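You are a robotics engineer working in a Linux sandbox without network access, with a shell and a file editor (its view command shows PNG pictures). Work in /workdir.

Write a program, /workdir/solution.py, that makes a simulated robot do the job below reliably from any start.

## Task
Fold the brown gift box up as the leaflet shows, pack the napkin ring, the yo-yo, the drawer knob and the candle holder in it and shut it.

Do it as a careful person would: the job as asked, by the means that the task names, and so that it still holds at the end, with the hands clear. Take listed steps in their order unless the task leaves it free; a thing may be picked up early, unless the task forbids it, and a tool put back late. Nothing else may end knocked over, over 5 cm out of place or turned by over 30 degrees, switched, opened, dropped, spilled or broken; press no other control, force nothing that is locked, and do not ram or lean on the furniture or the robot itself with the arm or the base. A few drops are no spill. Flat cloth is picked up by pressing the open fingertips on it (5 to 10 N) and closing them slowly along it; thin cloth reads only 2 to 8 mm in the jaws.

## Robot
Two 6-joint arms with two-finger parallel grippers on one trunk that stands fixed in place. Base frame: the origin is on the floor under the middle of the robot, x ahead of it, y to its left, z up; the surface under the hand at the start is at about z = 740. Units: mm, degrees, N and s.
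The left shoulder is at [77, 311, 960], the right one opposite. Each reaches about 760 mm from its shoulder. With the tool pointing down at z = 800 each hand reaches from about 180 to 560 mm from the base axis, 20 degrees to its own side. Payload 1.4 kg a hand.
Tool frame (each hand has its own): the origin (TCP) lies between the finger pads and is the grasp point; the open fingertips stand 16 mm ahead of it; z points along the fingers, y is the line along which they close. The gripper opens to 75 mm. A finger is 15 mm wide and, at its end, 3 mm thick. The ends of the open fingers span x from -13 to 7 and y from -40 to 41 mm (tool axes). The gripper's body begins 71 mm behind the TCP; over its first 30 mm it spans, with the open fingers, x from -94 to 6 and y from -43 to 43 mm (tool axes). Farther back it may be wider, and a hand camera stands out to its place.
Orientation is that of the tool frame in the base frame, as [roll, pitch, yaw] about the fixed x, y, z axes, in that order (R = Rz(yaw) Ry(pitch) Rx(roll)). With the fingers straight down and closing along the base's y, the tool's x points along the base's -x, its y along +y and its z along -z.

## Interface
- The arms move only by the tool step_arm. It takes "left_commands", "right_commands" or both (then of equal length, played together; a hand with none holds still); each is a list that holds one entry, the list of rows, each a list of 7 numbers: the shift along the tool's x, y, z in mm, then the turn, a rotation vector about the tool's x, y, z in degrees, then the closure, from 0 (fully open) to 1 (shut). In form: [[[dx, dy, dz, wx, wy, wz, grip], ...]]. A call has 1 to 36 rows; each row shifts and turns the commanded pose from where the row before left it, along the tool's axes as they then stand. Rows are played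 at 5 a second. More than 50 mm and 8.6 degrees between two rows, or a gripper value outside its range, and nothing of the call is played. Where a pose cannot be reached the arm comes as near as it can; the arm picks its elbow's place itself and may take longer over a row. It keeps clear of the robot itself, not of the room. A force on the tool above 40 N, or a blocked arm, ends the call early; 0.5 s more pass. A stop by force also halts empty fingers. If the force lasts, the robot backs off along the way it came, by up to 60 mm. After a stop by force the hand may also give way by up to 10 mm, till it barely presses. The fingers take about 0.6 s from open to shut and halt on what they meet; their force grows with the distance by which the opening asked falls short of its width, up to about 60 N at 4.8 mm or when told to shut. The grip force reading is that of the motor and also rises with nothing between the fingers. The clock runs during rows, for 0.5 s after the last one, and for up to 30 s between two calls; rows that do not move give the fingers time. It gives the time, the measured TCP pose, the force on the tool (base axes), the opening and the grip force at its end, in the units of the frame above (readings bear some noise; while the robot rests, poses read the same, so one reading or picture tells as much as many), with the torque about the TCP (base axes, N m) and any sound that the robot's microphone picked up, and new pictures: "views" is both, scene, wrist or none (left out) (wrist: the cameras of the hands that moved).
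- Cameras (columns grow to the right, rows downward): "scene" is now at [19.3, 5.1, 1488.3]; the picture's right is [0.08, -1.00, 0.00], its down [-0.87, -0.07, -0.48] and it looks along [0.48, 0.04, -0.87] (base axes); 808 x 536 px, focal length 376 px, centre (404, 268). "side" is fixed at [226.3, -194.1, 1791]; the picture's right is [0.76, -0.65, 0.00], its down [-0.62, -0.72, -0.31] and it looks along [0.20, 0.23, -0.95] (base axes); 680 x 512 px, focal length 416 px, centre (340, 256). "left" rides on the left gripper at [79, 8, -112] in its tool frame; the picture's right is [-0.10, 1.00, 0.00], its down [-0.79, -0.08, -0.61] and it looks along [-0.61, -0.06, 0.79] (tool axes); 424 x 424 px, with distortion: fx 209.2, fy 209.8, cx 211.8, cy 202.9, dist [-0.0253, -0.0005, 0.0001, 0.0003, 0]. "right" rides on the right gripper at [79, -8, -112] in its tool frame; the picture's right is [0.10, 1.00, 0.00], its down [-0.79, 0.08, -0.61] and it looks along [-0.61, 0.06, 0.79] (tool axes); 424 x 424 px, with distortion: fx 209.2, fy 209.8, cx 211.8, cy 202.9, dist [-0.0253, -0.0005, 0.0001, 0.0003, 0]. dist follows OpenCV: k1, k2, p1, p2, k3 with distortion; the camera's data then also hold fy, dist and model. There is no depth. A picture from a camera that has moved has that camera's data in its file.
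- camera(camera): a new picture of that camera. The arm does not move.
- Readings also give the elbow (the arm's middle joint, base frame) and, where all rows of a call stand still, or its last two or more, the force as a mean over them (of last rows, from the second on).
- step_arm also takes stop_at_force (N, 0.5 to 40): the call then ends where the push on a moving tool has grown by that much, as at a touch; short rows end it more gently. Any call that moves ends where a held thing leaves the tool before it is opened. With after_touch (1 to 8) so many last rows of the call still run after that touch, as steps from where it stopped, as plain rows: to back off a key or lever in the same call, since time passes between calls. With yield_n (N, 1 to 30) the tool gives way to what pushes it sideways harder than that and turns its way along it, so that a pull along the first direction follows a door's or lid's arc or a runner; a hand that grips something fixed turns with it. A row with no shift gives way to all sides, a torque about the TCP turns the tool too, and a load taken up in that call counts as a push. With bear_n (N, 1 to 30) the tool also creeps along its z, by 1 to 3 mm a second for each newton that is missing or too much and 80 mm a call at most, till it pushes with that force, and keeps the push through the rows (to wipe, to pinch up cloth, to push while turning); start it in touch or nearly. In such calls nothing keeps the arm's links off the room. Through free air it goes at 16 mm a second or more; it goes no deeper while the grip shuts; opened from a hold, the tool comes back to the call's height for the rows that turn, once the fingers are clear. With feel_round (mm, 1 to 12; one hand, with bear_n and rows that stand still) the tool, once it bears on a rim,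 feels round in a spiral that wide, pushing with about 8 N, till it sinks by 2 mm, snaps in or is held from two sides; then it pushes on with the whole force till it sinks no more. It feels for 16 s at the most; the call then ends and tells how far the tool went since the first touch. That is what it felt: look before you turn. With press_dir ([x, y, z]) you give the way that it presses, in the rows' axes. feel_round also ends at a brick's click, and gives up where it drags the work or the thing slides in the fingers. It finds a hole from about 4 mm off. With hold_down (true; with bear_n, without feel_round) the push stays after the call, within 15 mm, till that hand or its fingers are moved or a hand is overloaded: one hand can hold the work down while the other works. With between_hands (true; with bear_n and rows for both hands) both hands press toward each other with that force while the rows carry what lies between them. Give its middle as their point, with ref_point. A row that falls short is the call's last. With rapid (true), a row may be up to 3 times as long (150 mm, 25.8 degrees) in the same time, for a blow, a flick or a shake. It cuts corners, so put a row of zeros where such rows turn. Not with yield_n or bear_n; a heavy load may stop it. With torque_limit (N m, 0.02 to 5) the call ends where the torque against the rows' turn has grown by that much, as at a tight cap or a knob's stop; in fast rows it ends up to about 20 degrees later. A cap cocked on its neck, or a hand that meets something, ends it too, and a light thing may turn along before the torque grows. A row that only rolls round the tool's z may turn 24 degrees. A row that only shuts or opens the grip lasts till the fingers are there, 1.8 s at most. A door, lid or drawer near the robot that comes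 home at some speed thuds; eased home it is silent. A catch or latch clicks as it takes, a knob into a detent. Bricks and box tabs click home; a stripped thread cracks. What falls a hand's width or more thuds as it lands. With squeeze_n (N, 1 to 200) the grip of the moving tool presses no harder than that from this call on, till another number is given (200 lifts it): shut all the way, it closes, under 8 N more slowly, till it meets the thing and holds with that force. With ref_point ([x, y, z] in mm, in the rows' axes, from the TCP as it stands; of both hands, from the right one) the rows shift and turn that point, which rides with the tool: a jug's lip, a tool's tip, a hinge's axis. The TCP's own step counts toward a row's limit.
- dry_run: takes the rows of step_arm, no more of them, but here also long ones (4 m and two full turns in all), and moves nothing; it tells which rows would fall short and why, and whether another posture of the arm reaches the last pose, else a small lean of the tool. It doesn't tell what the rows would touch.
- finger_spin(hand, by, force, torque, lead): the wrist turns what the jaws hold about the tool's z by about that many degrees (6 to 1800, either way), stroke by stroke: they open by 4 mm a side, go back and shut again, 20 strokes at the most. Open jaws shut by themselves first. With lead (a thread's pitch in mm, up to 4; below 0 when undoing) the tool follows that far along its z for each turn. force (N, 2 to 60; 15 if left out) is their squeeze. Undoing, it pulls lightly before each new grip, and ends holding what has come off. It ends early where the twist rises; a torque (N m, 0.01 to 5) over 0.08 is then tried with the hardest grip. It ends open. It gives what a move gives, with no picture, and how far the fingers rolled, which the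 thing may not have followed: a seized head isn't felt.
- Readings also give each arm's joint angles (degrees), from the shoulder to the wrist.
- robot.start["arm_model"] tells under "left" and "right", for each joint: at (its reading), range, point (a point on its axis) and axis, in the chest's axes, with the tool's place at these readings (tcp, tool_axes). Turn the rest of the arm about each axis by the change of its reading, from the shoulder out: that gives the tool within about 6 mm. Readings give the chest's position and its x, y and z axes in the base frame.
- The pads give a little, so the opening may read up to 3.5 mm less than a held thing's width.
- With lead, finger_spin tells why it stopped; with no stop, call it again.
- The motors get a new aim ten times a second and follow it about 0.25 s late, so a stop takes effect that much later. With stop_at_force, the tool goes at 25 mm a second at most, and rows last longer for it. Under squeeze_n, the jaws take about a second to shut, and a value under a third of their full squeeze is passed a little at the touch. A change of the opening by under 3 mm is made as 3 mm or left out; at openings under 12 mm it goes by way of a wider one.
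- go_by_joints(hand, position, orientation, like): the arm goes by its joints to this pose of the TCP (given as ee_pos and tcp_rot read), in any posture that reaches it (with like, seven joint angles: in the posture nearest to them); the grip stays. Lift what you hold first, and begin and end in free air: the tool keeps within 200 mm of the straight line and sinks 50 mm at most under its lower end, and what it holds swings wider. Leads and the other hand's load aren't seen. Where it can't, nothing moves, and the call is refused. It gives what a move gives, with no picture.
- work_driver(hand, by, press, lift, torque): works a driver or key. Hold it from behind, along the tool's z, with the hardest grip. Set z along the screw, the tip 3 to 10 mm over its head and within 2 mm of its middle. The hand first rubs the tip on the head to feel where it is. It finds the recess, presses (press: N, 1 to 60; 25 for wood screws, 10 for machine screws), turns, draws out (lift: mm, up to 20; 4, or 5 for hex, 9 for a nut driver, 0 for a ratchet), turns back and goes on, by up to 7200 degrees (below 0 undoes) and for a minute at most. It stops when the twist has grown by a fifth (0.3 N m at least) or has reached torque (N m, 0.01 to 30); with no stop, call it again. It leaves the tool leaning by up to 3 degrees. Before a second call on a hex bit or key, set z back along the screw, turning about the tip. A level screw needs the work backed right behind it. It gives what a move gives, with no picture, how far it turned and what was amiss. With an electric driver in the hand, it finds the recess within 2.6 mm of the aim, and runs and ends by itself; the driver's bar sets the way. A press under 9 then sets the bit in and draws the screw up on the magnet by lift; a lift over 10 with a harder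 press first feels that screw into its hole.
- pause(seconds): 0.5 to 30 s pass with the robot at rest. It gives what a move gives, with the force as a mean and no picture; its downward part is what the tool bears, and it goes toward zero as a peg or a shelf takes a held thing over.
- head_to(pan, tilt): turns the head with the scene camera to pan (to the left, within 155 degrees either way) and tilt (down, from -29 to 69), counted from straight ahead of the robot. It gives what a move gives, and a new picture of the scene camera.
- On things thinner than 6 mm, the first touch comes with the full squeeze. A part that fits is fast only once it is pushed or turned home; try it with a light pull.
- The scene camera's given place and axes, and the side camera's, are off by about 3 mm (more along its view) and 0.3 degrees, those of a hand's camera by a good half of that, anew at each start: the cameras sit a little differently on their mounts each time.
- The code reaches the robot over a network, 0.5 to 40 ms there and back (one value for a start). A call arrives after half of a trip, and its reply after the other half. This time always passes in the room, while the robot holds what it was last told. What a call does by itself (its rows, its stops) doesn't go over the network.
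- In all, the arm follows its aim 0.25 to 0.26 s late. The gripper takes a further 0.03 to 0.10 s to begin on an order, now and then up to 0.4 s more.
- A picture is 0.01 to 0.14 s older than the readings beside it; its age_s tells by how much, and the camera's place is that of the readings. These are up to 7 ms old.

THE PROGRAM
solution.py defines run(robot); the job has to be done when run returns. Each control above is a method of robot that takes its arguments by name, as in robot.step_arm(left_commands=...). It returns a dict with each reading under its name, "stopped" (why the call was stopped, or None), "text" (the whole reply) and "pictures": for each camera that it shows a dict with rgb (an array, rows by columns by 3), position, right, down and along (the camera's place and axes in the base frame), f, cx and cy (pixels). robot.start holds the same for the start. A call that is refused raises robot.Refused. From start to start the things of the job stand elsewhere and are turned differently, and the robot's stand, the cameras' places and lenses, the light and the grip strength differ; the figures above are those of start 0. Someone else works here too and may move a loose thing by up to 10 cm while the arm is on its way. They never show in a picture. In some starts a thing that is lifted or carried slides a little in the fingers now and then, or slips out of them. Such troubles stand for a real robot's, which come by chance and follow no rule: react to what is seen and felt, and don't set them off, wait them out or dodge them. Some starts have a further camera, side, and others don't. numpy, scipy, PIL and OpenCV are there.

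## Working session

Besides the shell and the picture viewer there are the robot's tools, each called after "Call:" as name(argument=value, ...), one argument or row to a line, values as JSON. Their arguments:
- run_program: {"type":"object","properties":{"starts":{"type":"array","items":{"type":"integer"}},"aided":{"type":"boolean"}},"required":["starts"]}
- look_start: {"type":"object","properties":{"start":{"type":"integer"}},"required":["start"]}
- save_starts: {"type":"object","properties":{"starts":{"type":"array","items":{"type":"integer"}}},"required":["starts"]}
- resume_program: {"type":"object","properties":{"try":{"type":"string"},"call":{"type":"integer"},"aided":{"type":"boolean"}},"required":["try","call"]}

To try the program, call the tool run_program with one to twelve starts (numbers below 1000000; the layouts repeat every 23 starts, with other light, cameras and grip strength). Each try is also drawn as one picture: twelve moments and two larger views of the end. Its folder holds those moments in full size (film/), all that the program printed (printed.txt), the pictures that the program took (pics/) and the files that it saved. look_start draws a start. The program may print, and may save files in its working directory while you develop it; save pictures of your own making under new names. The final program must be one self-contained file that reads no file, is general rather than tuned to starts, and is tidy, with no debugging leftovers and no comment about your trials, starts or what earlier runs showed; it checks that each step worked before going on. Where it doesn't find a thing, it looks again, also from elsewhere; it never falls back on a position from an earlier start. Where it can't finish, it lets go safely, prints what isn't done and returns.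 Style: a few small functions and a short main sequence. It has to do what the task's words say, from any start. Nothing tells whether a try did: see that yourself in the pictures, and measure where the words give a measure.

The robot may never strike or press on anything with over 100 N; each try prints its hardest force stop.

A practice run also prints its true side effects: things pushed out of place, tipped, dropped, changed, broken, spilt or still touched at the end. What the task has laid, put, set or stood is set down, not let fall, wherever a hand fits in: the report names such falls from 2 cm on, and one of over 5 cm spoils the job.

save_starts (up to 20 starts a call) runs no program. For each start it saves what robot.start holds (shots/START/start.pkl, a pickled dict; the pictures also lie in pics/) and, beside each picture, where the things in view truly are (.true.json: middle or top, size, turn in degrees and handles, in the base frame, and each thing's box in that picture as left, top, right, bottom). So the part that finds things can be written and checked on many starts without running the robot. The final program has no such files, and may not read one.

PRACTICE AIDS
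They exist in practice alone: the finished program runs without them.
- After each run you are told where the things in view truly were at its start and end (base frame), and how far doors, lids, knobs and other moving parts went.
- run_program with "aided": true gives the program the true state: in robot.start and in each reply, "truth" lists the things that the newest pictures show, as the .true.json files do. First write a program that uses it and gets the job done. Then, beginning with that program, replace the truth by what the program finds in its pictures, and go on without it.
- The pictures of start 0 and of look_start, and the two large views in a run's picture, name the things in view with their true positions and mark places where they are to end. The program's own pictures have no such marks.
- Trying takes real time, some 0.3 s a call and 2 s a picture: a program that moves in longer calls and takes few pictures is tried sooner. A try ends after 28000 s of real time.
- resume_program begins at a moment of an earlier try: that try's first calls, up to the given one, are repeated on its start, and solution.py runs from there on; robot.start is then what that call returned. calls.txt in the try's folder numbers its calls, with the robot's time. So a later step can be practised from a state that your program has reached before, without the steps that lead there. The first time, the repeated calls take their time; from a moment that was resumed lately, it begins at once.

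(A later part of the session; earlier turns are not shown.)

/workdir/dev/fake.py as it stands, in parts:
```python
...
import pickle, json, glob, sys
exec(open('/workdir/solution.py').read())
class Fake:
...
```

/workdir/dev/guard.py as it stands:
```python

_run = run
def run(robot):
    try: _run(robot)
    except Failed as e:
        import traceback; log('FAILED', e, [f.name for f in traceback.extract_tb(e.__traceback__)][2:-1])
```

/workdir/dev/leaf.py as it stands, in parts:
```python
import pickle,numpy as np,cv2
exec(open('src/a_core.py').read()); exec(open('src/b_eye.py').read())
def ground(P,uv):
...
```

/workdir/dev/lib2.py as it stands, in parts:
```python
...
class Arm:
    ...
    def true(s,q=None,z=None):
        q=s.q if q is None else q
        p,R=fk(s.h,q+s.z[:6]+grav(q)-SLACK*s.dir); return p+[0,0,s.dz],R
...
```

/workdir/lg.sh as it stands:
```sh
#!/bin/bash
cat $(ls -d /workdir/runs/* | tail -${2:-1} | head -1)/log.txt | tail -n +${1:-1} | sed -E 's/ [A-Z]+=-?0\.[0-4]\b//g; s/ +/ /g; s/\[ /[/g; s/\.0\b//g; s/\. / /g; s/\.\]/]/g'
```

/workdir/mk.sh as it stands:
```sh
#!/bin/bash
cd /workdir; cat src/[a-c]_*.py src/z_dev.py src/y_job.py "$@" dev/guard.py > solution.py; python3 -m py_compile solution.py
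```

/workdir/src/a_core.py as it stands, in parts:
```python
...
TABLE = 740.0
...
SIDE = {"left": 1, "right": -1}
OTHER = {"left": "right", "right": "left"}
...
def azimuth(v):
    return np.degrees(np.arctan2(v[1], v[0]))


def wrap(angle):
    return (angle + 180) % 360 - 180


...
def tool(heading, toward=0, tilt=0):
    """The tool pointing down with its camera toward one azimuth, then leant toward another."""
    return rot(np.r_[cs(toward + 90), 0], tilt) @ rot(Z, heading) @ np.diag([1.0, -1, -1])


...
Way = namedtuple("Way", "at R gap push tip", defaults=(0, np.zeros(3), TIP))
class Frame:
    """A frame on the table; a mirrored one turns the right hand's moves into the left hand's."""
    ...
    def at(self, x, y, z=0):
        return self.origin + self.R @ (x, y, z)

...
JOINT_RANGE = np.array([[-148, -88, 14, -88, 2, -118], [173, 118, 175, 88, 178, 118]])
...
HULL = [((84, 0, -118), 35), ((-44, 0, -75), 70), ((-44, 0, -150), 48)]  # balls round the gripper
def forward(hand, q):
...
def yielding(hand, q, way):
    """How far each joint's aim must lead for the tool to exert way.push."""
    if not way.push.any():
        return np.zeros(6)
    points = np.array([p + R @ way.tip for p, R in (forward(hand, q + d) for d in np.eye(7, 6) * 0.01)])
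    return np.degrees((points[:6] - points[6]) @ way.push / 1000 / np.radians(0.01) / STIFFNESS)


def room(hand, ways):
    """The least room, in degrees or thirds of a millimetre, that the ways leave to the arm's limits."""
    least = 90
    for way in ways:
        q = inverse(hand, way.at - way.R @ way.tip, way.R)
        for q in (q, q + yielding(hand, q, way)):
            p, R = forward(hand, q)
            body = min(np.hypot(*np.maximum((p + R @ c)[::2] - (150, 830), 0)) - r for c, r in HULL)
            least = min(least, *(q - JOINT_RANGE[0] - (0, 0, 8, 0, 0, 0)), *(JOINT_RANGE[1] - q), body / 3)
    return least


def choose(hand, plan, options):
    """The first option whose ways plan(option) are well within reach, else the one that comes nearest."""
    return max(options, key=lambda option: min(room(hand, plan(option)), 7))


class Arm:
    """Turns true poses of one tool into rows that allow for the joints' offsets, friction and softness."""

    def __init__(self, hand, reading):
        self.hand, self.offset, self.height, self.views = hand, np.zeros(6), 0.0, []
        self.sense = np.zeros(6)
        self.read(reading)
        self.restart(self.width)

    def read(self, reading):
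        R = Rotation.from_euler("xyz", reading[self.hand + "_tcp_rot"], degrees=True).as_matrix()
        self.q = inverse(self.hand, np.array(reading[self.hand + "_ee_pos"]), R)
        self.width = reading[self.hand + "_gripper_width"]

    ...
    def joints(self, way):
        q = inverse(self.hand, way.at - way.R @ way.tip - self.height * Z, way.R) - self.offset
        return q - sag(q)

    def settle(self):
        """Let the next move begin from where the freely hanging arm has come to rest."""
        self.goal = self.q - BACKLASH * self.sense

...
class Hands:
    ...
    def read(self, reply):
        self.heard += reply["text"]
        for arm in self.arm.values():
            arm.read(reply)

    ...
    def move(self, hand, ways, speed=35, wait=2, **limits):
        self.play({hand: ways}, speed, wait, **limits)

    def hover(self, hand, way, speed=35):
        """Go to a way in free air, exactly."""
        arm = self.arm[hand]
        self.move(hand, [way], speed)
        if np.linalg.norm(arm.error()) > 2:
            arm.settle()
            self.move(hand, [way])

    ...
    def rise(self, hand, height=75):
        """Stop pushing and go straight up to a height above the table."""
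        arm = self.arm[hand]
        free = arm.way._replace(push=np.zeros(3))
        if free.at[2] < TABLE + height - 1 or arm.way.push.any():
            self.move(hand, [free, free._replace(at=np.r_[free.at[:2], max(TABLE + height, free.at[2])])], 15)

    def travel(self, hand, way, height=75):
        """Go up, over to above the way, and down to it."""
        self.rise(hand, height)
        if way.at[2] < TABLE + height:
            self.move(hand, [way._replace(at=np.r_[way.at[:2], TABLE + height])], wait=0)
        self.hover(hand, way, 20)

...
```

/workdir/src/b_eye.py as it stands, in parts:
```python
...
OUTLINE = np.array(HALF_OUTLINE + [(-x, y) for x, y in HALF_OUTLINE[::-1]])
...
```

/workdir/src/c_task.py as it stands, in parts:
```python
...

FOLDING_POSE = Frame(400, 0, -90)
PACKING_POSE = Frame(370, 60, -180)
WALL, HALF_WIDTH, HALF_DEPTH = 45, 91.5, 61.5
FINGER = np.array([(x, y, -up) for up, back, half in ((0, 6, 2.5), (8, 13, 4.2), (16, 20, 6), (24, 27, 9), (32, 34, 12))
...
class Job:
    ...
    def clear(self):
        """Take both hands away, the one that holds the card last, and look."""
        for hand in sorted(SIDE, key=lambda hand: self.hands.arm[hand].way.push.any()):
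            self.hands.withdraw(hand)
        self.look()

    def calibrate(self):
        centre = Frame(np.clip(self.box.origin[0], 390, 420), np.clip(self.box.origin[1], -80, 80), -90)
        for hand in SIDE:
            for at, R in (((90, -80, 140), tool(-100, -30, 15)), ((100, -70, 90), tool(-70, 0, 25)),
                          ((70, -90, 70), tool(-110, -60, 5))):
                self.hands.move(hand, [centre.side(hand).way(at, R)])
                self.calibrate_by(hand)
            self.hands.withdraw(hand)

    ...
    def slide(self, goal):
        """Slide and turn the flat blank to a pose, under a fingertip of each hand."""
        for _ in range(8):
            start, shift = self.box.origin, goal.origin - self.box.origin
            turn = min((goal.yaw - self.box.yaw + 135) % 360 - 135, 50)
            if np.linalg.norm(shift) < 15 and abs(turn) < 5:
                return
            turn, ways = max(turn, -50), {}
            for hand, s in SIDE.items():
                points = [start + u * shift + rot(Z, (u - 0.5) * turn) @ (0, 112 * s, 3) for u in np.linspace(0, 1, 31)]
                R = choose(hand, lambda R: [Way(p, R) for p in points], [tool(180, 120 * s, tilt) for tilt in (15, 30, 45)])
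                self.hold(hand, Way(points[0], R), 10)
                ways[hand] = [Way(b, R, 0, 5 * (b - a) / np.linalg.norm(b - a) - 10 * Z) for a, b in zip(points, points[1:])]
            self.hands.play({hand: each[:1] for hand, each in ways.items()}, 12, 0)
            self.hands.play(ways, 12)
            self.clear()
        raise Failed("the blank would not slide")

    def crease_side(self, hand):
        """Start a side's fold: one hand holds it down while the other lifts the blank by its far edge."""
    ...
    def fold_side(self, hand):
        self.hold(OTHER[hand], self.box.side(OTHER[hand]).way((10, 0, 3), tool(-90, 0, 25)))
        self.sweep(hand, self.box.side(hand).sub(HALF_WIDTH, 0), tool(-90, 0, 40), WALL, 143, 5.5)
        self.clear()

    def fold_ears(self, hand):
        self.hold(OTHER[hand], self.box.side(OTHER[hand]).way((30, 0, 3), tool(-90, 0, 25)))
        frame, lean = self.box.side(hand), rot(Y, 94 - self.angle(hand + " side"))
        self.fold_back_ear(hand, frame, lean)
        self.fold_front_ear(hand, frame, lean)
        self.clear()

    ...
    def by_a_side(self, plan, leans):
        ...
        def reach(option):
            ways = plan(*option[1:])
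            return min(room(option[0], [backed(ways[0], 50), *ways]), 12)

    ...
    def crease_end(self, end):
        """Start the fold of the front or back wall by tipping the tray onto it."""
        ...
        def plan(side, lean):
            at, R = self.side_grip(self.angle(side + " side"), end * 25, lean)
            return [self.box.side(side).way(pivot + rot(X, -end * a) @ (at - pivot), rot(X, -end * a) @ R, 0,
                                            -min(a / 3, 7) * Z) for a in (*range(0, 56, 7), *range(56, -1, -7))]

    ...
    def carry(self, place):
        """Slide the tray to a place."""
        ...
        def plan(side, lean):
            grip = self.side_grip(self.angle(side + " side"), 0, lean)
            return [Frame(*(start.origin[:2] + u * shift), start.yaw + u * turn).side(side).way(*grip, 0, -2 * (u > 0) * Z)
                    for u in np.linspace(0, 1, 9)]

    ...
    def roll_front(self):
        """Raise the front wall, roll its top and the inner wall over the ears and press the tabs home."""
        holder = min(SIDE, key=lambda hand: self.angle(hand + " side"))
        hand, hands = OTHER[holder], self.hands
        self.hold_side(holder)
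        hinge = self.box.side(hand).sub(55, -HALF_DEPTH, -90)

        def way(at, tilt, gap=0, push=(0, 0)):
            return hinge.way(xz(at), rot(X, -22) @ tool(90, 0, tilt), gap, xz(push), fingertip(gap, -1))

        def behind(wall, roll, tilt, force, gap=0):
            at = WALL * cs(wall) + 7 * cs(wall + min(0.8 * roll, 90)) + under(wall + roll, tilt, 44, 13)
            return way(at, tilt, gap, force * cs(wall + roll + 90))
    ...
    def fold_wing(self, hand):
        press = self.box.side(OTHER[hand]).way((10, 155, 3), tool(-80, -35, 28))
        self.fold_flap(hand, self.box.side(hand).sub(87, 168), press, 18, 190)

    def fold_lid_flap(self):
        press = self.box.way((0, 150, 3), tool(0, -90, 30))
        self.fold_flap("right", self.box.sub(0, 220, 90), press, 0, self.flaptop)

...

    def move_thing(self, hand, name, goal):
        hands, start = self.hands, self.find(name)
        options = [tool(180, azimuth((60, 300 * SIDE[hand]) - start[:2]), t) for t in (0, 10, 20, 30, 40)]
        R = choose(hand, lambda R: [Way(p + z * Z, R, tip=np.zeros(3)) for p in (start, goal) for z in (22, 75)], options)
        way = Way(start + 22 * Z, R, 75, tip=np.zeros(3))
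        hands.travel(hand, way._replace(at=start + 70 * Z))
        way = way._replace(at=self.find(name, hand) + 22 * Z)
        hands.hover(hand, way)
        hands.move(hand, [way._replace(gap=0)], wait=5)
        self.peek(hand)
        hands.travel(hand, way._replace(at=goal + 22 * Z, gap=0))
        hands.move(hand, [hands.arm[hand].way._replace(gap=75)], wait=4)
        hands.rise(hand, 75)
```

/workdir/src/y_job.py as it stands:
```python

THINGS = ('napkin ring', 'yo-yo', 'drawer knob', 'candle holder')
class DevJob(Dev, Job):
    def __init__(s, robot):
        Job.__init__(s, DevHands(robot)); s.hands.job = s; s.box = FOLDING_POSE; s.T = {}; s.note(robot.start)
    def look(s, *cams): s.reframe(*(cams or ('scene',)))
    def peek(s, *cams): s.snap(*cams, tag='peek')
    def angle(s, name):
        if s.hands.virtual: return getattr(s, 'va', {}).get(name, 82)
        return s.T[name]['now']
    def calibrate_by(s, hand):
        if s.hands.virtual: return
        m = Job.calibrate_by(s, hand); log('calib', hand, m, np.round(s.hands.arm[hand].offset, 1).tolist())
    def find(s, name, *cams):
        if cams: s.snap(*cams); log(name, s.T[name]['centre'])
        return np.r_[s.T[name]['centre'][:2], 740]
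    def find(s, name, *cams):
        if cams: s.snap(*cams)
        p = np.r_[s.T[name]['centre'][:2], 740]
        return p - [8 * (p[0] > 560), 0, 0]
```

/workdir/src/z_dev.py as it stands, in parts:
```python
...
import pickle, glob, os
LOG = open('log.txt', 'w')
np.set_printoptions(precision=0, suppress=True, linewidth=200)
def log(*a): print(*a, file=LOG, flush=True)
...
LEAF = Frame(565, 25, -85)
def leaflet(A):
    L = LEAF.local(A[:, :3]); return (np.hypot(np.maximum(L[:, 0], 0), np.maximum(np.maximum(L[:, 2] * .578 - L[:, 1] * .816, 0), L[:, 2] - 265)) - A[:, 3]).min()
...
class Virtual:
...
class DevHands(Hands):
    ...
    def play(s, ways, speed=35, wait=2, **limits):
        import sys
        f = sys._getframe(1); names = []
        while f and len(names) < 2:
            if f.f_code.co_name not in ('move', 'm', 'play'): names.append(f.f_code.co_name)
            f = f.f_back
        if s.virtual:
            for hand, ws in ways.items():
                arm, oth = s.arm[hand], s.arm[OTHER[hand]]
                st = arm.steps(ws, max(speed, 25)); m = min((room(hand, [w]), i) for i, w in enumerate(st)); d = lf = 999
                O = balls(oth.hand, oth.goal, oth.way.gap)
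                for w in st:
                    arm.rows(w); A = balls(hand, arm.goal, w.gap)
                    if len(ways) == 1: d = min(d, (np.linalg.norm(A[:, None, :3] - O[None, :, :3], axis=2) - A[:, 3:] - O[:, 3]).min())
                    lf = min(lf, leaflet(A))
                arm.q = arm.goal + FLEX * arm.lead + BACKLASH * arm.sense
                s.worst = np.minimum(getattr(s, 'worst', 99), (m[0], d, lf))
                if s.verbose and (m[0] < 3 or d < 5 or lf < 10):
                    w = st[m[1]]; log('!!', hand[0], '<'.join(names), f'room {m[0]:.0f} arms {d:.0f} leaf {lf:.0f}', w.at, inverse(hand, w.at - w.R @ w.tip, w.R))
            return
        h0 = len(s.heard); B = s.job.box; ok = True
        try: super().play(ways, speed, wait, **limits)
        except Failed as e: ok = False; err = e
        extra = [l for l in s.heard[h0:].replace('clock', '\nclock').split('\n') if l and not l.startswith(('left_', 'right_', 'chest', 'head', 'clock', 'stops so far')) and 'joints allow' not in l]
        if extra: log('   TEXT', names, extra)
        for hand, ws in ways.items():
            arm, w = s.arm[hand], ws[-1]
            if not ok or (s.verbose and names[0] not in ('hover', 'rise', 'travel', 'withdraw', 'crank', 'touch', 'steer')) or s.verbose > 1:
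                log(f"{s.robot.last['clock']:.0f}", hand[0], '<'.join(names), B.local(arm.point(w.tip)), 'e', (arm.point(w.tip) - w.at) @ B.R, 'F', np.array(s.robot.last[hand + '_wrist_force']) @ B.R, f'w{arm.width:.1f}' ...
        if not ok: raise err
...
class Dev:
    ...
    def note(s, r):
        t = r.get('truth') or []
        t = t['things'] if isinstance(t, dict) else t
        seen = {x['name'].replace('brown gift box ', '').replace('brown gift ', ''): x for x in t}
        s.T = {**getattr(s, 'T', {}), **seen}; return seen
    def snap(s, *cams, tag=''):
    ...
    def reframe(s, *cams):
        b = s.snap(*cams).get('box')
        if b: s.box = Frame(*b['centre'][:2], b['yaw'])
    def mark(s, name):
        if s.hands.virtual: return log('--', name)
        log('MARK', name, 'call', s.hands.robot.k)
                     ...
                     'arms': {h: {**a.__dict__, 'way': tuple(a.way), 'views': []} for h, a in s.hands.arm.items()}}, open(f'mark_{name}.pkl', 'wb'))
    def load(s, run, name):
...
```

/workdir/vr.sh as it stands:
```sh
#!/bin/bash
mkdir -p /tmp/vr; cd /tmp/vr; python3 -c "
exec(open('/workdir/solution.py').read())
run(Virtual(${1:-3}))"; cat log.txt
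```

```bash
cd /workdir; nproc; cat > dev/scanlib.py <<'E'
def blank_leaf(f, y0=-999):
    P=np.array([f.at(x,y) for x,y in OUTLINE]); return leaflet(np.c_[P,np.zeros(len(P))])
def stage(j,f,*fns):
    H=j.hands; H.verbose=0; out=[]
    for fn in fns:
        j.box=f; H.worst=99; fn(); out.append(H.worst)
    return out
E
cat > dev/scan.py <<'E'
def run(robot):
    j = DevJob(robot); H = j.hands; j.clear()
    import itertools
    for x,y,yaw in itertools.product((360,380),(-80,-105),(-86,-92,-98)):
        f=Frame(x,y,yaw); j.va={}
        o=stage(j,f,lambda:[j.crease_side(h) for h in SIDE],lambda:[j.fold_side(h) for h in SIDE],lambda:[j.fold_ears(h) for h in SIDE],lambda:j.crease_end(-1),lambda:j.crease_end(1))
        log(x,y,yaw,'blank',blank_leaf(f).round(),*o)
    def roll(h): j.va={h+' side':70}; j.roll_front()
    for x,y,yaw in itertools.product((420,440,460),(-60,-100,-130),(-80,-90,-100,-110)):
        f=Frame(x,y,yaw)
        o=stage(j,f,lambda:j.crease_end(-1),lambda:roll('left'),lambda:roll('right'))
        log(x,y,yaw,'blank',blank_leaf(f).round(),*o)
E
./mk.sh dev/scanlib.py dev/scan.py; time ./vr.sh
```

```text
2
360 -80 -86 blank 3.0 [21. 99. 99.] [22. 53. 99.] [-5. 11. 55.] [-8. 99. 99.] [ 9. 99. 99.]
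360 -80 -92 blank 1.0 [21. 99. 98.] [24. 53. 78.] [ 5. 11. 36.] [-8. 99. 99.] [ 5. 99. 99.]
360 -80 -98 blank 11.0 [17. 99. 79.] [20. 53. 55.] [ 4. 10. 18.] [-6. 99. 84.] [10. 99. 99.]
360 -105 -86 blank 12.0 [20. 99. 99.] [22. 53. 90.] [-12.  10.  43.] [-8. 99. 99.] [ 9. 99. 99.]
360 -105 -92 blank 13.0 [18. 99. 86.] [24. 53. 65.] [-1. 10. 23.] [-8. 99. 99.] [ 5. 99. 99.]
360 -105 -98 blank 36.0 [14. 99. 66.] [20. 53. 42.] [ 4. 10.  6.] [-8. 99. 99.] [10. 99. 99.]
380 -80 -86 blank 0.0 [21. 99. 74.] [24. 53. 58.] [-8. 10. 11.] [-3. 99. 99.] [10. 99. 99.]
380 -80 -92 blank 0.0 [17. 99. 54.] [24. 53. 33.] [ 2. 10. -9.] [-4. 99. 55.] [12. 99. 99.]
380 -80 -98 blank 12.0 [13. 99. 34.] [24. 53. 10.] [ 10.  10. -12.] [-4. 99. 60.] [ 9. 99. 99.]
380 -105 -86 blank 0.0 [18. 99. 62.] [24. 52. 45.] [-14.   9.  -1.] [-4. 99. 99.] [11. 99. 99.]
380 -105 -92 blank 15.0 [13. 99. 42.] [24. 52. 21.] [ -3.   9. -12.] [-7. 99. 99.] [12. 99. 99.]
380 -105 -98 blank 31.0 [ 8. 99. 22.] [24. 52. -2.] [  7.   9. -18.] [-3. 99. 48.] [ 9. 99. 99.]
420 -60 -80 blank 0.0 [ 9. 99. 99.] [-1. 20. 46.] [-10.  20.  99.]
420 -60 -90 blank 0.0 [ 6. 99. 99.] [-5. 21. 22.] [-5. 20. 99.]
420 -60 -100 blank 0.0 [ 7. 99.  9.] [-10.  20.  -0.] [-1. 19. 93.]
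420 -60 -110 blank 6.0 [17. 99. 10.] [-12.  21. -12.] [ 4. 19. 81.]
420 -100 -80 blank 0.0 [13. 99. 99.] [-1. 20. 50.] [-10.  20.  99.]
420 -100 -90 blank 2.0 [ 5. 99. 99.] [-5. 21. 25.] [-5. 20. 99.]
420 -100 -100 blank 24.0 [ 9. 99. 30.] [-10.  21.   3.] [-1. 19. 99.]
420 -100 -110 blank 31.0 [16. 99. 13.] [-12.  21. -12.] [ 4. 19. 88.]
420 -130 -80 blank 1.0 [13. 99. 99.] [-3. 20. 52.] [-10.  20.  99.]
420 -130 -90 blank 32.0 [ 4. 99. 99.] [-5. 21. 27.] [-5. 20. 99.]
420 -130 -100 blank 45.0 [10. 99. 33.] [-10.  21.   6.] [-1. 19. 99.]
420 -130 -110 blank 58.0 [ 4. 99. 26.] [-12.  21.   7.] [ 4. 19. 93.]
440 -60 -80 blank 0.0 [13. 99. 99.] [ 5. 20. 30.] [-3. 20. 96.]
440 -60 -90 blank 0.0 [10. 99. 99.] [ 2. 21.  6.] [ 2. 20. 87.]
440 -60 -100 blank 0.0 [14. 99. 11.] [ -3.  21. -12.] [ 5. 19. 77.]
440 -60 -110 blank 0.0 [17. 99. -6.] [ -9.  21. -12.] [11. 19. 65.]
440 -100 -80 blank 0.0 [13. 99. 99.] [ 4. 20. 34.] [-3. 20. 99.]
440 -100 -90 blank 3.0 [10. 99. 99.] [ 2. 21.  9.] [ 2. 20. 97.]
440 -100 -100 blank 11.0 [15. 99. 14.] [ -3.  21. -12.] [ 5. 19. 84.]
440 -100 -110 blank 25.0 [ 2. 99. 99.] [ -9.  22. -12.] [11. 19. 73.]
440 -130 -80 blank 3.0 [11. 99. 99.] [ 1. 20. 36.] [-3. 20. 99.]
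440 -130 -90 blank 32.0 [10. 99. 99.] [ 2. 21. 11.] [ 2. 20. 99.]
440 -130 -100 blank 39.0 [11. 99. 20.] [ -8.  21. -10.] [ 5. 19. 98.]
440 -130 -110 blank 50.0 [ 1. 99. 99.] [-9. 22. -0.] [11. 19. 77.]
460 -60 -80 blank 0.0 [21. 99. 99.] [12. 20. 14.] [ 4. 20. 80.]
460 -60 -90 blank 0.0 [16. 99. 99.] [  8.  21. -10.] [ 8. 20. 71.]
460 -60 -100 blank 0.0 [20. 99. -5.] [  4.  21. -12.] [12. 19. 62.]
460 -60 -110 blank 0.0 [ 8. 99. 99.] [ -3.  21. -22.] [18. 19. 49.]
460 -100 -80 blank 0.0 [20. 99. 99.] [ 8. 20. 17.] [ 4. 20. 95.]
460 -100 -90 blank 1.0 [16. 99. 99.] [ 8. 21. -7.] [ 8. 20. 81.]
460 -100 -100 blank 9.0 [10. 99. -2.] [ -8.  21. -12.] [12. 19. 69.]
460 -100 -110 blank 17.0 [ 8. 99. 99.] [ -8.  20. -14.] [18. 19. 59.]
460 -130 -80 blank 4.0 [21. 99. 99.] [-8. 20. 20.] [ 4. 20. 99.]
460 -130 -90 blank 22.0 [16. 99. 99.] [-8. 22. -5.] [ 8. 20. 96.]
460 -130 -100 blank 36.0 [ 9. 99. 99.] [ -8.  24. -12.] [12. 19. 85.]
460 -130 -110 blank 47.0 [ 8. 99. 99.] [-8. 25. -8.] [18. 19. 61.]
real	1m16.221s
user	1m16.269s
sys	0m0.081s
```

```bash
cd /workdir; cat > dev/packopt.py <<'E'
import numpy as np
from scipy.optimize import differential_evolution
np.set_printoptions(precision=0,suppress=True)
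r=np.array([26,25.5,22,17.5]); g=np.array([36,51,44,35.])+7  # candle, yoyo, ring, knob
g[0]=52+7
def fing(i,p,h,t,b):
    c,s=np.cos(np.radians(h)),np.sin(np.radians(h)); P=np.array([(x,k*(g[i]/2+tt)) for k in (1,-1) for x,tt in ((6,t),(-b/3,t),(-b,t*.4),(-b,0),(6,0),(-b/2,0))])
    return P@np.array([[c,s],[-s,c]])+p
def cl(v,det=False):
    P=v[:8].reshape(4,2); H=v[8:]; o=[]
    for i in range(4):
        o+=[(81-abs(P[i,0])-r[i])*.8,(P[i,1]-r[i]+48)*.8,(56.7-P[i,1]-r[i])*1.5]
        F=fing(i,P[i],H[i],14.4,40); o.append(4+min((90-abs(F[:,0])).min(),(F[:,1]+53).min(),np.maximum(56.7-F[:,1],38-abs(F[:,0])).min()))
        for k in range(i):
            o.append(np.linalg.norm(P[i]-P[k])-r[i]-r[k]); o.append(3+np.linalg.norm(fing(i,P[i],H[i],8,25)-P[k],axis=1).min()-r[k])
    return np.array(o) if det else -min(o)
for seed in range(3):
    x=differential_evolution(cl,[(-60,60),(-32,36)]*4+[(-65,65)]*4,seed=seed,maxiter=250,popsize=10,polish=False)
    print(round(-x.fun,1),x.x)
E
time python3 dev/packopt.py
```

```text
6.7 [ 47. -14. -47.  10.  14.  30.  -7. -21. -58.   1.  -5. -46.]
6.5 [-38.  25.  20.  27.  51. -18. -13. -22.  63.  22. -57. -56.]
5.7 [ -2.  27. -48.  -7.  52.  15.  12. -23. -19.   0.   1. -65.]
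real	0m30.347s
user	0m30.372s
sys	0m0.100s
```

```bash
cd /workdir; python3 - <<'E'
s=open('src/c_task.py').read()
s=s.replace('''FOLDING_POSE = Frame(400, 0, -90)
PACKING_POSE = Frame(370, 60, -180)
''','''FOLDING_POSE, ROLLING_POSE = Frame(365, -90, -96), Frame(455, -115, -103)
WING_POSE, PACKING_POSE = Frame(315, -45, -98), Frame(340, -5, -180)
PARKING = {hand: [np.array([x, y, TABLE]) for x in (430, 350, 505, 280)] for hand, y in (("left", 300), ("right", -440))}
PLACES = {"candle holder": (47, -14, -58), "yo-yo": (-47, 10, 0), "napkin ring": (14, 30, -5), "drawer knob": (-7, -21, -46)}
''')
a=s.index('    def move_thing')
s=s[:a]+'''    def move_thing(self, hand, name, R, goal, R_goal, height):
        """Pick a thing up, carry it at a height and set it down."""
        hands, arm = self.hands, self.hands.arm[hand]
        hands.travel(hand, Way(self.find(name) + 75 * Z, R, 75, tip=np.zeros(3)), height)
        way = arm.way._replace(at=self.find(name, hand) + 22 * Z)
        hands.hover(hand, way._replace(at=way.at + 30 * Z), 20)
        hands.hover(hand, way, 15)
        hands.move(hand, [way._replace(gap=0)], wait=5, squeeze_n=self.squeeze)
        width = arm.width
        self.peek(hand)
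        way = way._replace(at=goal + 25 * Z, R=R_goal, gap=0)
        hands.travel(hand, way._replace(at=way.at + 30 * Z), height)
        hands.hover(hand, way, 10)
        hands.move(hand, [way._replace(at=goal + 21 * Z, push=-2 * Z)], 5)
        hands.move(hand, [arm.way._replace(push=np.zeros(3)), arm.way._replace(push=np.zeros(3), gap=width + 12)], wait=4, squeeze_n=200)
        self.peek(hand)
        hands.rise(hand, height)

    def park(self, name):
        """Move a thing out of the way of the folding."""
        start = self.find(name)
        hand = "left" if start[1] > self.box.origin[1] else "right"
        if 275 < start[0] < 510 and (start[1] > 240 or start[1] < -430):
            return
        others = [self.find(other) for other in PLACES if other != name]
        goal = max(PARKING[hand], key=lambda spot: min(72, *np.linalg.norm(spot - others, axis=1)))
        inward = azimuth((60, 300 * SIDE[hand]) - start[:2])
        R = choose(hand, lambda R: [Way(p + z * Z, R, tip=np.zeros(3)) for p in (start, goal) for z in (22, 75)],
                   [tool(180 - SIDE[hand] * turn, inward, tilt) for tilt in (0, 10, 20, 30, 40, -15) for turn in (0, 45, 90, 135)])
        self.move_thing(hand, name, R, goal, R, 75)

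    def pack(self, name):
        x, y, heading = PLACES[name]
        start = self.find(name)
        hand = "left" if start[1] > self.box.origin[1] else "right"
        R = choose(hand, lambda R: [Way(start + z * Z, R, tip=np.zeros(3)) for z in (22, 130)], [tool(180 - SIDE[hand] * turn) for turn in (0, 45, 90)])
        self.move_thing(hand, name, R, self.box.at(x, y, 3), self.box.R @ tool(heading), 130 if hand == "right" else 90)
        self.clear()
'''
s=s.replace('''        holder = min(SIDE, key=lambda hand: self.angle(hand + " side"))
        hand, hands = OTHER[holder], self.hands
''','''        hand, holder, hands = "left", "right", self.hands
''')
s=s.replace('''WALL, 143, 5.5)''','''WALL, 152, 5.5)''')
s=s.replace('self.flaptop','115')
s=s.replace('''        centre = Frame(np.clip(self.box.origin[0], 390, 420), np.clip(self.box.origin[1], -80, 80), -90)''','''        centre = Frame(np.clip(self.box.origin[0], 390, 410), np.clip(self.box.origin[1], -150, 80), -90)''')
open('src/c_task.py','w').write(s)
E
cat > dev/scan.py <<'E'
def run(robot):
    j = DevJob(robot); H = j.hands; j.clear(); j.squeeze=30
    import itertools, json
    j.va={'left side':90,'right side':90}
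    for x,y,yaw in itertools.product((330,345),(-15,0,15),(-180,-186)):
        f=Frame(x,y,yaw)
        for n,p in zip(PLACES,((430,300),(350,-440),(505,-440),(280,300))): j.T[n]={'centre':p}
        o=stage(j,f,j.fold_lid_flap,lambda:[j.pack(n) for n in PLACES],j.shut)
        for n,p in zip(PLACES,((430,-440),(350,300),(505,300),(280,-440))): j.T[n]={'centre':p}
        log(x,y,yaw,*o,*stage(j,f,lambda:[j.pack(n) for n in PLACES]))
    log(*stage(j,FOLDING_POSE,lambda:j.carry(ROLLING_POSE)),*stage(j,ROLLING_POSE,lambda:j.crease_end(1),lambda:j.carry(WING_POSE)),*stage(j,WING_POSE,lambda:[j.fold_wing(h) for h in SIDE],lambda:j.carry(PACKING_POSE)))
    global LEAF
    LF=pickle.load(open('/workdir/dev/leaf.pkl','rb'))
    for n in range(23):
        T={}
        for f in glob.glob(f'/workdir/shots/{n}/pics/*.true.json'):
            t=json.load(open(f)); t=t['things'] if isinstance(t,dict) else t
            for x in t: T[x['name']]=x
        j.T=T; b=T['brown gift box']; f=Frame(*b['centre'][:2],b['yaw']); LEAF=Frame(*LF[n])
        def sl():
            j.look=lambda: setattr(j,'box',FOLDING_POSE if abs(j.box.yaw-FOLDING_POSE.yaw)<50 else Frame(*FOLDING_POSE.origin[:2],wrap(j.box.yaw+50)))
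            j.slide(FOLDING_POSE); del j.look
        log(n,*stage(j,f,j.calibrate,*[lambda k=k:(j.park(k),j.clear()) for k in PLACES],sl))
E
./mk.sh dev/scanlib.py dev/scan.py; time ./vr.sh | sed -E 's/\.( |\])/\1/g; s/ +/ /g; s/\[ /[/g; s/\[99\]|99 99//g'
```

```text
330 -15 -180 [14 55 99] [11 99 53] [9 -8 99] [11 99 -7]
330 -15 -186 [8 55 99] [11 99 52] [12 -8 99] [7 99 -8]
330 0 -180 [14 56 99] [11 99 50] [10 -7 99] [11 99 -9]
330 0 -186 [8 56 99] [11 99 49] [12 -7 99] [5 99 -11]
330 15 -180 [14 57 99] [11 99 48] [10 -6 99] [10 99 -12]
330 15 -186 [8 57 99] [11 99 47] [12 -5 99] [4 99 -12]
345 -15 -180 [19 58 99] [11 99 46] [14 -5 99] [11 99 -12]
345 -15 -186 [13 58 99] [11 99 45] [17 -4 99] [8 99 -12]
345 0 -180 [19 59 99] [11 99 43] [14 -5 99] [11 99 -12]
345 0 -186 [13 60 99] [11 99 42] [14 -5 97] [7 99 -12]
345 15 -180 [19 60 99] [11 99 41] [12 -5 99] [11 99 -12]
345 15 -186 [13 60 99] [11 99 40] [11 -5 93] [5 99 -12]
[24 ] [-8 -6 99] [17 99 63] [24 47 -12] [18 99 94]
0 [24 ] [24 ] 99 [12 99 96] [16 ] [16 ]
1 [24 ] [10 ] [7 99 42] [24 99 42] [24 ] [2 ]
2 [24 ] [24 ] [13 ] [24 ] [14 ] [17 ]
3 [24 ] [24 ] [22 99 84] [20 99 3] [8 ] [19 ]
4 [24 ] [12 ] [24 99 63] [11 99 63] [12 ] [14 ]
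5 [24 ] [11 ] 99 [10 ] [24 ] [8 ]
6 [24 ] [24 ] [18 ] [24 ] [24 ] [11 ]
7 [24 ] [24 ] [16 ] [24 ] [19 ] [14 ]
8 [24 ] [24 ] 99 [24 99 51] [8 ] [12 ]
9 [24 ] [24 ] [24 99 72] [24 99 72] [24 ] [10 ]
10 [24 ] [24 ]  [24 ] [17 99 75]
11 [24 ] [7 ] [9 99 31] [22 99 -0] [16 ] [-3 ]
12 [24 ] [24 ] [11 99 72] 99 [9 ] [-5 ]
13 [24 ] 99 [15 99 92] [24 ] [9 ] [-5 ]
14 [24 ] [24 ] [10 99 82] [14 ] [23 ] [13 ]
15 [24 ] [22 ] [16 99 46] [24 99 34] [10 ] [6 ]
16 [24 ] [24 ]  [24 ] [14 ]
17 [24 ] [24 ] 99 [24 99 51] [24 ] [12 ]
18 [24 ] [15 99 17] [24 99 17] [8 99 11] [24 ] [10 ]
19 [24 ] [12 ] 99 [24 99 86] [10 ] [12 ]
20 [24 ] [11 ]  [18 ] [16 99 94]
21 [24 ] [13 ] [22 ] [24 99 73] [21 ] [16 ]
22 [24 ] [21 ] [20 ] [19 99 76] [24 ] [18 ]
real	0m45.184s
user	0m45.154s
sys	0m0.100s
```

```bash
cd /workdir; python3 - <<'E'
s=open('src/c_task.py').read()
a=s.index('PARKING = '); b=s.index('PLACES = ')
s=s[:a]+'''PARKING = {"left": [(420, 290), (345, 290), (420, 370), (345, 370)],
           "right": [(430, -440), (350, -440), (505, -440), (280, -440)]}
'''+s[b:]
s=s.replace('''        if 275 < start[0] < 510 and (start[1] > 240 or start[1] < -430):
            return
        others = [self.find(other) for other in PLACES if other != name]
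        goal = max(PARKING[hand], key=lambda spot: min(72, *np.linalg.norm(spot - others, axis=1)))
''','''        if 275 < start[0] < 450 and (start[1] > 240 or start[1] < -430):
            return
        others = [self.find(other) for other in PLACES if other != name]
        goal = max((np.r_[spot, TABLE] for spot in PARKING[hand]),
                   key=lambda spot: min(72, *np.linalg.norm(spot - others, axis=1)))
''')
s=s.replace('''[tool(180, 120 * s, tilt) for tilt in (15, 30, 45)])''','''
                           [tool(180 - s * aside, 110 * s, tilt) for aside in (0, 60, 120) for tilt in (20, 32, 45)])''').replace("for p in points], \n","for p in points[::10]],\n")
open('src/c_task.py','w').write(s)
s=open('dev/scan.py').read()
a=s.index('    for x,y,yaw in'); b=s.index('    global LEAF')
s=s[:a]+'''    for x,y,yaw in itertools.product((305,325),(-45,-75),(-84,-91,-98)):
        f=Frame(x,y,yaw)
        log(x,y,yaw,*stage(j,ROLLING_POSE,lambda:j.carry(f)),*stage(j,f,lambda:j.fold_wing('left'),lambda:j.fold_wing('right'),lambda:j.carry(PACKING_POSE)))
'''+s[b:].replace("log(n,*stage(j,f,j.calibrate,*[lambda k=k:(j.park(k),j.clear()) for k in PLACES],sl))","log(n,*stage(j,f,sl)) if n in (1,5,11,12,13,15,16) else 0")
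open('dev/scan.py','w').write(s)
E
./mk.sh dev/scanlib.py dev/scan.py; time ./vr.sh | sed -E 's/\.( |\])/\1/g; s/ +/ /g; s/\[ /[/g; s/\[99\]|99 99//g'
```

```text
305 -45 -84 [13 ] [24 47 46] [24 48 71] [13 ]
305 -45 -91 [19 ] [24 47 25] [24 48 64] [13 ]
305 -45 -98 [14 99 61] [24 47 4] [24 48 64] [15 ]
305 -75 -84 [13 ] [24 47 45] [24 48 70] [13 ]
305 -75 -91 [19 ] [24 47 24] [24 48 67] [13 ]
305 -75 -98 [14 99 57] [24 47 3] [24 49 78] [15 ]
325 -45 -84 [19 ] [24 47 23] [24 48 48] [14 ]
325 -45 -91 [15 ] [24 47 2] [24 48 41] [17 ]
325 -45 -98 [13 ] [24 47 -12] [24 48 43] [21 99 98]
325 -75 -84 [19 ] [24 47 22] [24 48 47] [14 99 97]
325 -75 -91 [15 ] [24 47 1] [24 48 47] [17 99 96]
325 -75 -98 [13 ] [24 47 -12] [24 48 62] [21 99 95]
1 [2 ]
5 [8 ]
11 [9 98 99]
12 [2 ]
13 [-2 ]
15 [6 ]
16 [14 ]
real	0m21.070s
user	0m21.168s
sys	0m0.074s
```

```bash
cd /workdir; sed -i 's/WING_POSE, PACKING_POSE = .*/WING_POSE, PACKING_POSE = Frame(310, -60, -86), Frame(340, -5, -180)/' src/c_task.py
cat > src/y_job.py <<'E'

class DevJob(Dev, Job):
    squeeze = 30
    def __init__(s, robot):
        Job.__init__(s, DevHands(robot)); s.hands.job = s; s.box = FOLDING_POSE; s.T = {}; s.note(robot.start)
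    def look(s, *cams): s.reframe(*(cams or ('scene',)))
    def peek(s, *cams): s.snap(*cams, tag='peek')
    def angle(s, name):
        if s.hands.virtual: return getattr(s, 'va', {}).get(name, 82)
        return s.T[name]['now']
    def calibrate_by(s, hand):
        if s.hands.virtual: return
        m = Job.calibrate_by(s, hand); log('calib', hand, m, np.round(s.hands.arm[hand].offset, 1).tolist())
    def find(s, name, *cams):
        if cams: s.snap(*cams, tag=name)
        return np.r_[s.T[name]['centre'][:2], 740]
    def script(s, frm=None, to=None):
        steps = [('parked', lambda: (s.clear(), s.calibrate(), [s.park(n) for n in PLACES], s.clear())),
                 ('placed', lambda: (s.slide(FOLDING_POSE), s.calibrate())),
                 ('creased', lambda: [s.crease_side(h) for h in SIDE]),
                 ('sides', lambda: [s.fold_side(h) for h in SIDE]),
                 ('ears', lambda: [s.fold_ears(h) for h in SIDE]),
                 ('ends', lambda: (s.crease_end(1), s.carry(ROLLING_POSE), s.crease_end(-1))),
                 ('front', s.roll_front),
                 ('wings', lambda: (s.carry(WING_POSE), [s.fold_wing(h) for h in SIDE])),
                 ('flap', lambda: (s.carry(PACKING_POSE), s.fold_lid_flap())),
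                 ('packed', lambda: [s.pack(n) for n in PLACES]),
                 ('shut', s.shut)]
        names = [n for n, f in steps]
        for n, f in steps[names.index(frm) + 1 if frm else 0:names.index(to) + 1 if to else None]:
            f(); s.mark(n)
E
cat > dev/f1.py <<'E'
def run(robot):
    j = DevJob(robot); j.hands.verbose = 0; j.script()
E
./mk.sh dev/f1.py
```

```text
(no output)
```

Call:
run_program(
  starts=[1],
  aided=true,
)

```text
start 1: the program ran to its end; ended at 62 s after 44 calls; force stops 0; side effects: none; picture: runs/065_start1/film.png
truly, at the start (base frame, mm): brown gift box middle [315.0, -69.0, 741.0], turned -80.0 degrees; napkin ring middle [374.0, 238.0, 754.0], turned -19.0 degrees; brown gift box inside top [317.0, -69.0, 743.0], turned -80.0 degrees; yo-yo middle [262.0, 174.0, 754.0], turned 93.0 degrees; drawer knob middle [336.0, -310.0, 753.0], turned 1.0 degrees; candle holder middle [253.0, -388.0, 753.0], turned -74.0 degrees; brown gift box right side middle [335.0, -182.0, 741.0], turned to 0.0 degrees (shut 90.0, open 0.0); brown gift box right back ear middle [418.0, -167.0, 741.0], turned to 0.0 degrees (shut 90.0, open 0.0); brown gift box right front ear middle [250.0, -197.0, 741.0], turned to -0.0 degrees (shut 90.0, open 0.0); brown gift box left side middle [295.0, 43.0, 741.0], turned to 0.0 degrees (shut 90.0, open 0.0); brown gift box left front ear middle [210.0, 28.0, 741.0], turned to -0.0 degrees (shut 90.0, open 0.0); brown gift box left back ear middle [378.0, 57.0, 741.0], turned to 0.0 degrees (shut 90.0, open 0.0); brown gift box right lid wing middle [497.0, -142.0, 741.0], turned to 0.0 degrees (shut 90.0, open 0.0); brown gift box front wall middle [232.0,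 -84.0, 741.0], turned to -0.0 degrees (shut 90.0, open 0.0); brown gift box wall top middle [207.0, -89.0, 741.0], turned to -0.0 degrees (shut 90.0, open 0.0); brown gift box inner wall middle [182.0, -93.0, 741.0], turned to 0.0 degrees (shut 90.0, open 0.0)
truly, at the end (base frame, mm): brown gift box middle [315.0, -69.0, 741.0], turned -80.0 degrees; napkin ring middle [374.0, 238.0, 754.0], turned -19.0 degrees; brown gift box inside top [317.0, -69.0, 743.0], turned -80.0 degrees; yo-yo middle [262.0, 174.0, 754.0], turned 93.0 degrees; drawer knob middle [336.0, -310.0, 753.0], turned 1.0 degrees; candle holder middle [428.0, -438.0, 753.0], turned -75.0 degrees; brown gift box left side middle [295.0, 43.0, 741.0], turned to 0.0 degrees (shut 90.0, open 0.0); brown gift box left front ear middle [210.0, 28.0, 741.0], turned to -0.0 degrees (shut 90.0, open 0.0); brown gift box left back ear middle [378.0, 57.0, 741.0], turned to 0.0 degrees (shut 90.0, open 0.0); brown gift box left lid wing middle [461.0, 62.0, 741.0], turned to 0.0 degrees (shut 90.0, open 0.0); brown gift box front wall middle [232.0, -84.0, 741.0], turned to -0.0 degrees (shut 90.0, open 0.0); brown gift box wall top middle [207.0, -89.0, 741.0], turned to -0.0 degrees (shut 90.0, open 0.0); brown gift box back wall middle [398.0, -55.0, 741.0], turned to -0.0 degrees (shut 90.0, open 0.0); brown gift box right back ear middle [418.0, -167.0, 741.0], turned to 0.0 degrees (shut 90.0, open 0.0); brown gift box right side middle [335.0, -182.0, 741.0], turned to 0.0 degrees (shut 90.0, open 0.0); brown gift box inner wall middle [182.0, -93.0, 741.0], turned to 0.0 degrees (shut 90.0, open 0.0)
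truly, parts that move: brown gift box right side turns from 90 (shut) to 0 (open) degrees: 0 at the start, 0 to 0 on the way, 0 at the end; brown gift box right back ear turns from 90 (shut) to 0 (open) degrees: 0 at the start, 0 to 0 on the way, 0 at the end; brown gift box right front ear turns from 90 (shut) to 0 (open) degrees: -0 at the start, -0 to -0 on the way, -0 at the end; brown gift box left side turns from 90 (shut) to 0 (open) degrees: 0 at the start, 0 to 0 on the way, 0 at the end; brown gift box left front ear turns from 90 (shut) to 0 (open) degrees: -0 at the start, -0 to -0 on the way, -0 at the end; brown gift box left back ear turns from 90 (shut) to 0 (open) degrees: 0 at the start, 0 to 0 on the way, 0 at the end; brown gift box right lid wing turns from 90 (shut) to 0 (open) degrees: 0 at the start, 0 to 0 on the way, 0 at the end; brown gift box front wall turns from 90 (shut) to 0 (open) degrees: -0 at the start, -0 to -0 on the way, -0 at the end
```

```bash
cd /workdir; ./lg.sh
```

```text
 #0 [315, -69, 741] -80 0 
calib left 157 [-3, 1, -1.3, 1.9, -4, 0.2]
calib left 149 [-2.8, 1.5, -2.8, 3.5, -3.9, 0.2]
calib left 105 [-3.1, 1.7, -3.3, 4.2, -4.1, -0.1]
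calib right 169 [1.4, -0.8, -0.5, 0.9, 2.4, -0.3]
calib right 147 [-0.3, 0.7, -0.7, -0.1, 0.9, -2.2]
calib right 124 [-0.2, -0.6, 0.6, -0.5, 1, -2]
 #1 candle holder [315, -69, 741] -80 0 
 #2 peek [315, -69, 741] -80 0 
 #3 peek [315, -69, 741] -80 0 
 #4 yo-yo [315, -69, 741] -80 0 
 TEXT ['hover', 'hover'] ["left hand out of reach, approached as far as the arm can: row 3 (row 3: the arm would meet the robot's body; short by 7 mm and 0 degrees)"]
62 l hover<hover [-251 -15 28] e [-2 -5 6] F [0 -1 2] w75 STOP
FAILED an arm was stopped ['script', '<lambda>', 'park', 'move_thing', 'hover', 'hover', 'move', 'play', 'play']
```

```bash
cd /workdir; python3 - <<'E'
s=open('src/a_core.py').read()
a=s.index('def room(hand'); b=s.index('class Arm:')
s=s[:a]+s[b:]
s=s.replace('''    def settle(self):''','''    def room(self, ways):
        """The least room, in degrees or thirds of a millimetre, that the ways leave to the arm's limits."""
        least = 90
        for way in ways:
            q = self.joints(way)
            for q in (q, q + yielding(self.hand, q, way)):
                p, R = forward(self.hand, q)
                body = min(np.hypot(*np.maximum((p + R @ c)[::2] - (150, 830), 0)) - r for c, r in HULL)
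                least = min(least, *(q - JOINT_RANGE[0] - (0, 0, 8, 0, 0, 0)), *(JOINT_RANGE[1] - q), body / 3)
        return least

    def choose(self, plan, options):
        """The first option whose ways plan(option) are well within reach, else the one that comes nearest."""
        return max(options, key=lambda option: min(self.room(plan(option)), 10))

    def settle(self):''')
open('src/a_core.py','w').write(s)
s=open('src/c_task.py').read()
s=s.replace("R = choose(hand, lambda","R = self.hands.arm[hand].choose(lambda").replace("room(option[0], [backed","self.hands.arm[option[0]].room([backed")
open('src/c_task.py','w').write(s)
s=open('src/z_dev.py').read()
s=s.replace("room(hand, [w])","arm.room([w])")
open('src/z_dev.py','w').write(s)
E
./mk.sh dev/f1.py; cat > /tmp/q.py <<'E'
exec(open('/workdir/solution.py').read().replace("open('log.txt', 'w')","open('/tmp/log.txt','w')"))
st=Virtual(1).start; a=Arm('left',st); a.offset=np.array([-3.1, 1.7, -3.3, 4.2, -4.1, -0.1])
for turn in (0,45,90,135):
  w=Way(np.array([262,174,762.]),tool(180-turn),75,tip=np.zeros(3)); q=a.joints(w); p,R=forward('left',q); print(turn,a.room([w]),p,[p+R@c for c,r in HULL])
E
python3 /tmp/q.py
```

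```text
0 3.1889711628195223 [262. 173. 760.] [array([168., 173., 871.]), array([299., 168., 838.]), array([293., 166., 913.])]
45 10.08214160351823 [263. 172. 762.] [array([196., 232., 876.]), array([286., 138., 839.]), array([279., 136., 913.])]
90 11.557260061992986 [263. 172. 764.] [array([257., 254., 883.]), array([254., 127., 838.]), array([248., 125., 913.])]
135 1.4174184925779183 [263. 172. 766.] [array([315., 227., 889.]), array([224., 141., 837.]), array([217., 141., 912.])]
```

Call:
run_program(
  starts=[1],
  aided=true,
)

```text
start 1: the program ran to its end; ended at 567 s after 322 calls; force stops 0; side effects: gift box is still touched; picture: runs/066_start1/film.png
truly, at the start (base frame, mm): brown gift box middle [315.0, -69.0, 741.0], turned -80.0 degrees; napkin ring middle [374.0, 238.0, 754.0], turned -19.0 degrees; brown gift box inside top [317.0, -69.0, 743.0], turned -80.0 degrees; yo-yo middle [262.0, 174.0, 754.0], turned 93.0 degrees; drawer knob middle [336.0, -310.0, 753.0], turned 1.0 degrees; candle holder middle [253.0, -388.0, 753.0], turned -74.0 degrees; brown gift box right side middle [335.0, -182.0, 741.0], turned to 0.0 degrees (shut 90.0, open 0.0); brown gift box right back ear middle [418.0, -167.0, 741.0], turned to 0.0 degrees (shut 90.0, open 0.0); brown gift box right front ear middle [250.0, -197.0, 741.0], turned to -0.0 degrees (shut 90.0, open 0.0); brown gift box left side middle [295.0, 43.0, 741.0], turned to 0.0 degrees (shut 90.0, open 0.0); brown gift box left front ear middle [210.0, 28.0, 741.0], turned to -0.0 degrees (shut 90.0, open 0.0); brown gift box left back ear middle [378.0, 57.0, 741.0], turned to 0.0 degrees (shut 90.0, open 0.0); brown gift box right lid wing middle [497.0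, -142.0, 741.0], turned to 0.0 degrees (shut 90.0, open 0.0); brown gift box front wall middle [232.0, -84.0, 741.0], turned to -0.0 degrees (shut 90.0, open 0.0); brown gift box wall top middle [207.0, -89.0, 741.0], turned to -0.0 degrees (shut 90.0, open 0.0); brown gift box inner wall middle [182.0, -93.0, 741.0], turned to 0.0 degrees (shut 90.0, open 0.0)
truly, at the end (base frame, mm): brown gift box middle [356.0, -89.0, 741.0], turned -92.0 degrees; napkin ring middle [424.0, 284.0, 754.0], turned -20.0 degrees; brown gift box inside top [358.0, -89.0, 743.0], turned -92.0 degrees; yo-yo middle [423.0, 365.0, 754.0], turned 95.0 degrees; drawer knob middle [355.0, -434.0, 753.0], turned 0.0 degrees; candle holder middle [427.0, -441.0, 753.0], turned -71.0 degrees; brown gift box right side middle [354.0, -182.0, 764.0], turned to 86.5 degrees (shut 90.0, open 0.0); brown gift box left front ear middle [273.0, 15.0, 761.0], turned to -4.7 degrees (shut 90.0, open 0.0); brown gift box front wall middle [272.0, -87.0, 742.0], turned to 0.1 degrees (shut 90.0, open 0.0); brown gift box back wall middle [441.0, -91.0, 741.0], turned to 0.1 degrees (shut 90.0, open 0.0); brown gift box right front ear middle [268.0, -186.0, 764.0], turned to -13.3 degrees (shut 90.0, open 0.0); brown gift box left side middle [359.0, 11.0, 762.0], turned to 67.8 degrees (shut 90.0, open 0.0); brown gift box right back ear middle [437.0, -190.0, 763.0], turned to -13.2 degrees (shut 90.0, open 0.0); brown gift box wall top middle [246.0, -86.0, 742.0], turned to -0.0 degrees (shut 90.0, open 0.0); brown gift box left back ear middle [416.0, -14.0, 772.0], turned to 91.3 degrees (shut 90.0, open 0.0); brown gift box inner wall middle [221.0, -86.0, 742.0], turned to -0.0 degrees (shut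 90.0, open 0.0)
truly, parts that move: brown gift box right side turns from 90 (shut) to 0 (open) degrees: 0 at the start, 0 to 147.8 on the way, 86.5 at the end; brown gift box right back ear turns from 90 (shut) to 0 (open) degrees: 0 at the start, -31.7 to 0.3 on the way, -13.2 at the end; brown gift box right front ear turns from 90 (shut) to 0 (open) degrees: -0 at the start, -31.7 to 0.2 on the way, -13.3 at the end; brown gift box left side turns from 90 (shut) to 0 (open) degrees: 0 at the start, -0.1 to 142.7 on the way, 67.8 at the end; brown gift box left front ear turns from 90 (shut) to 0 (open) degrees: -0 at the start, -17.8 to 0.3 on the way, -4.7 at the end; brown gift box left back ear turns from 90 (shut) to 0 (open) degrees: 0 at the start, -17.8 to 172 on the way, 91.3 at the end; brown gift box right lid wing turns from 90 (shut) to 0 (open) degrees: 0 at the start, 0 to 6.2 on the way, 1.3 at the end; brown gift box front wall turns from 90 (shut) to 0 (open) degrees: -0 at the start, -0 to 2 on the way, 0.1 at the end
```

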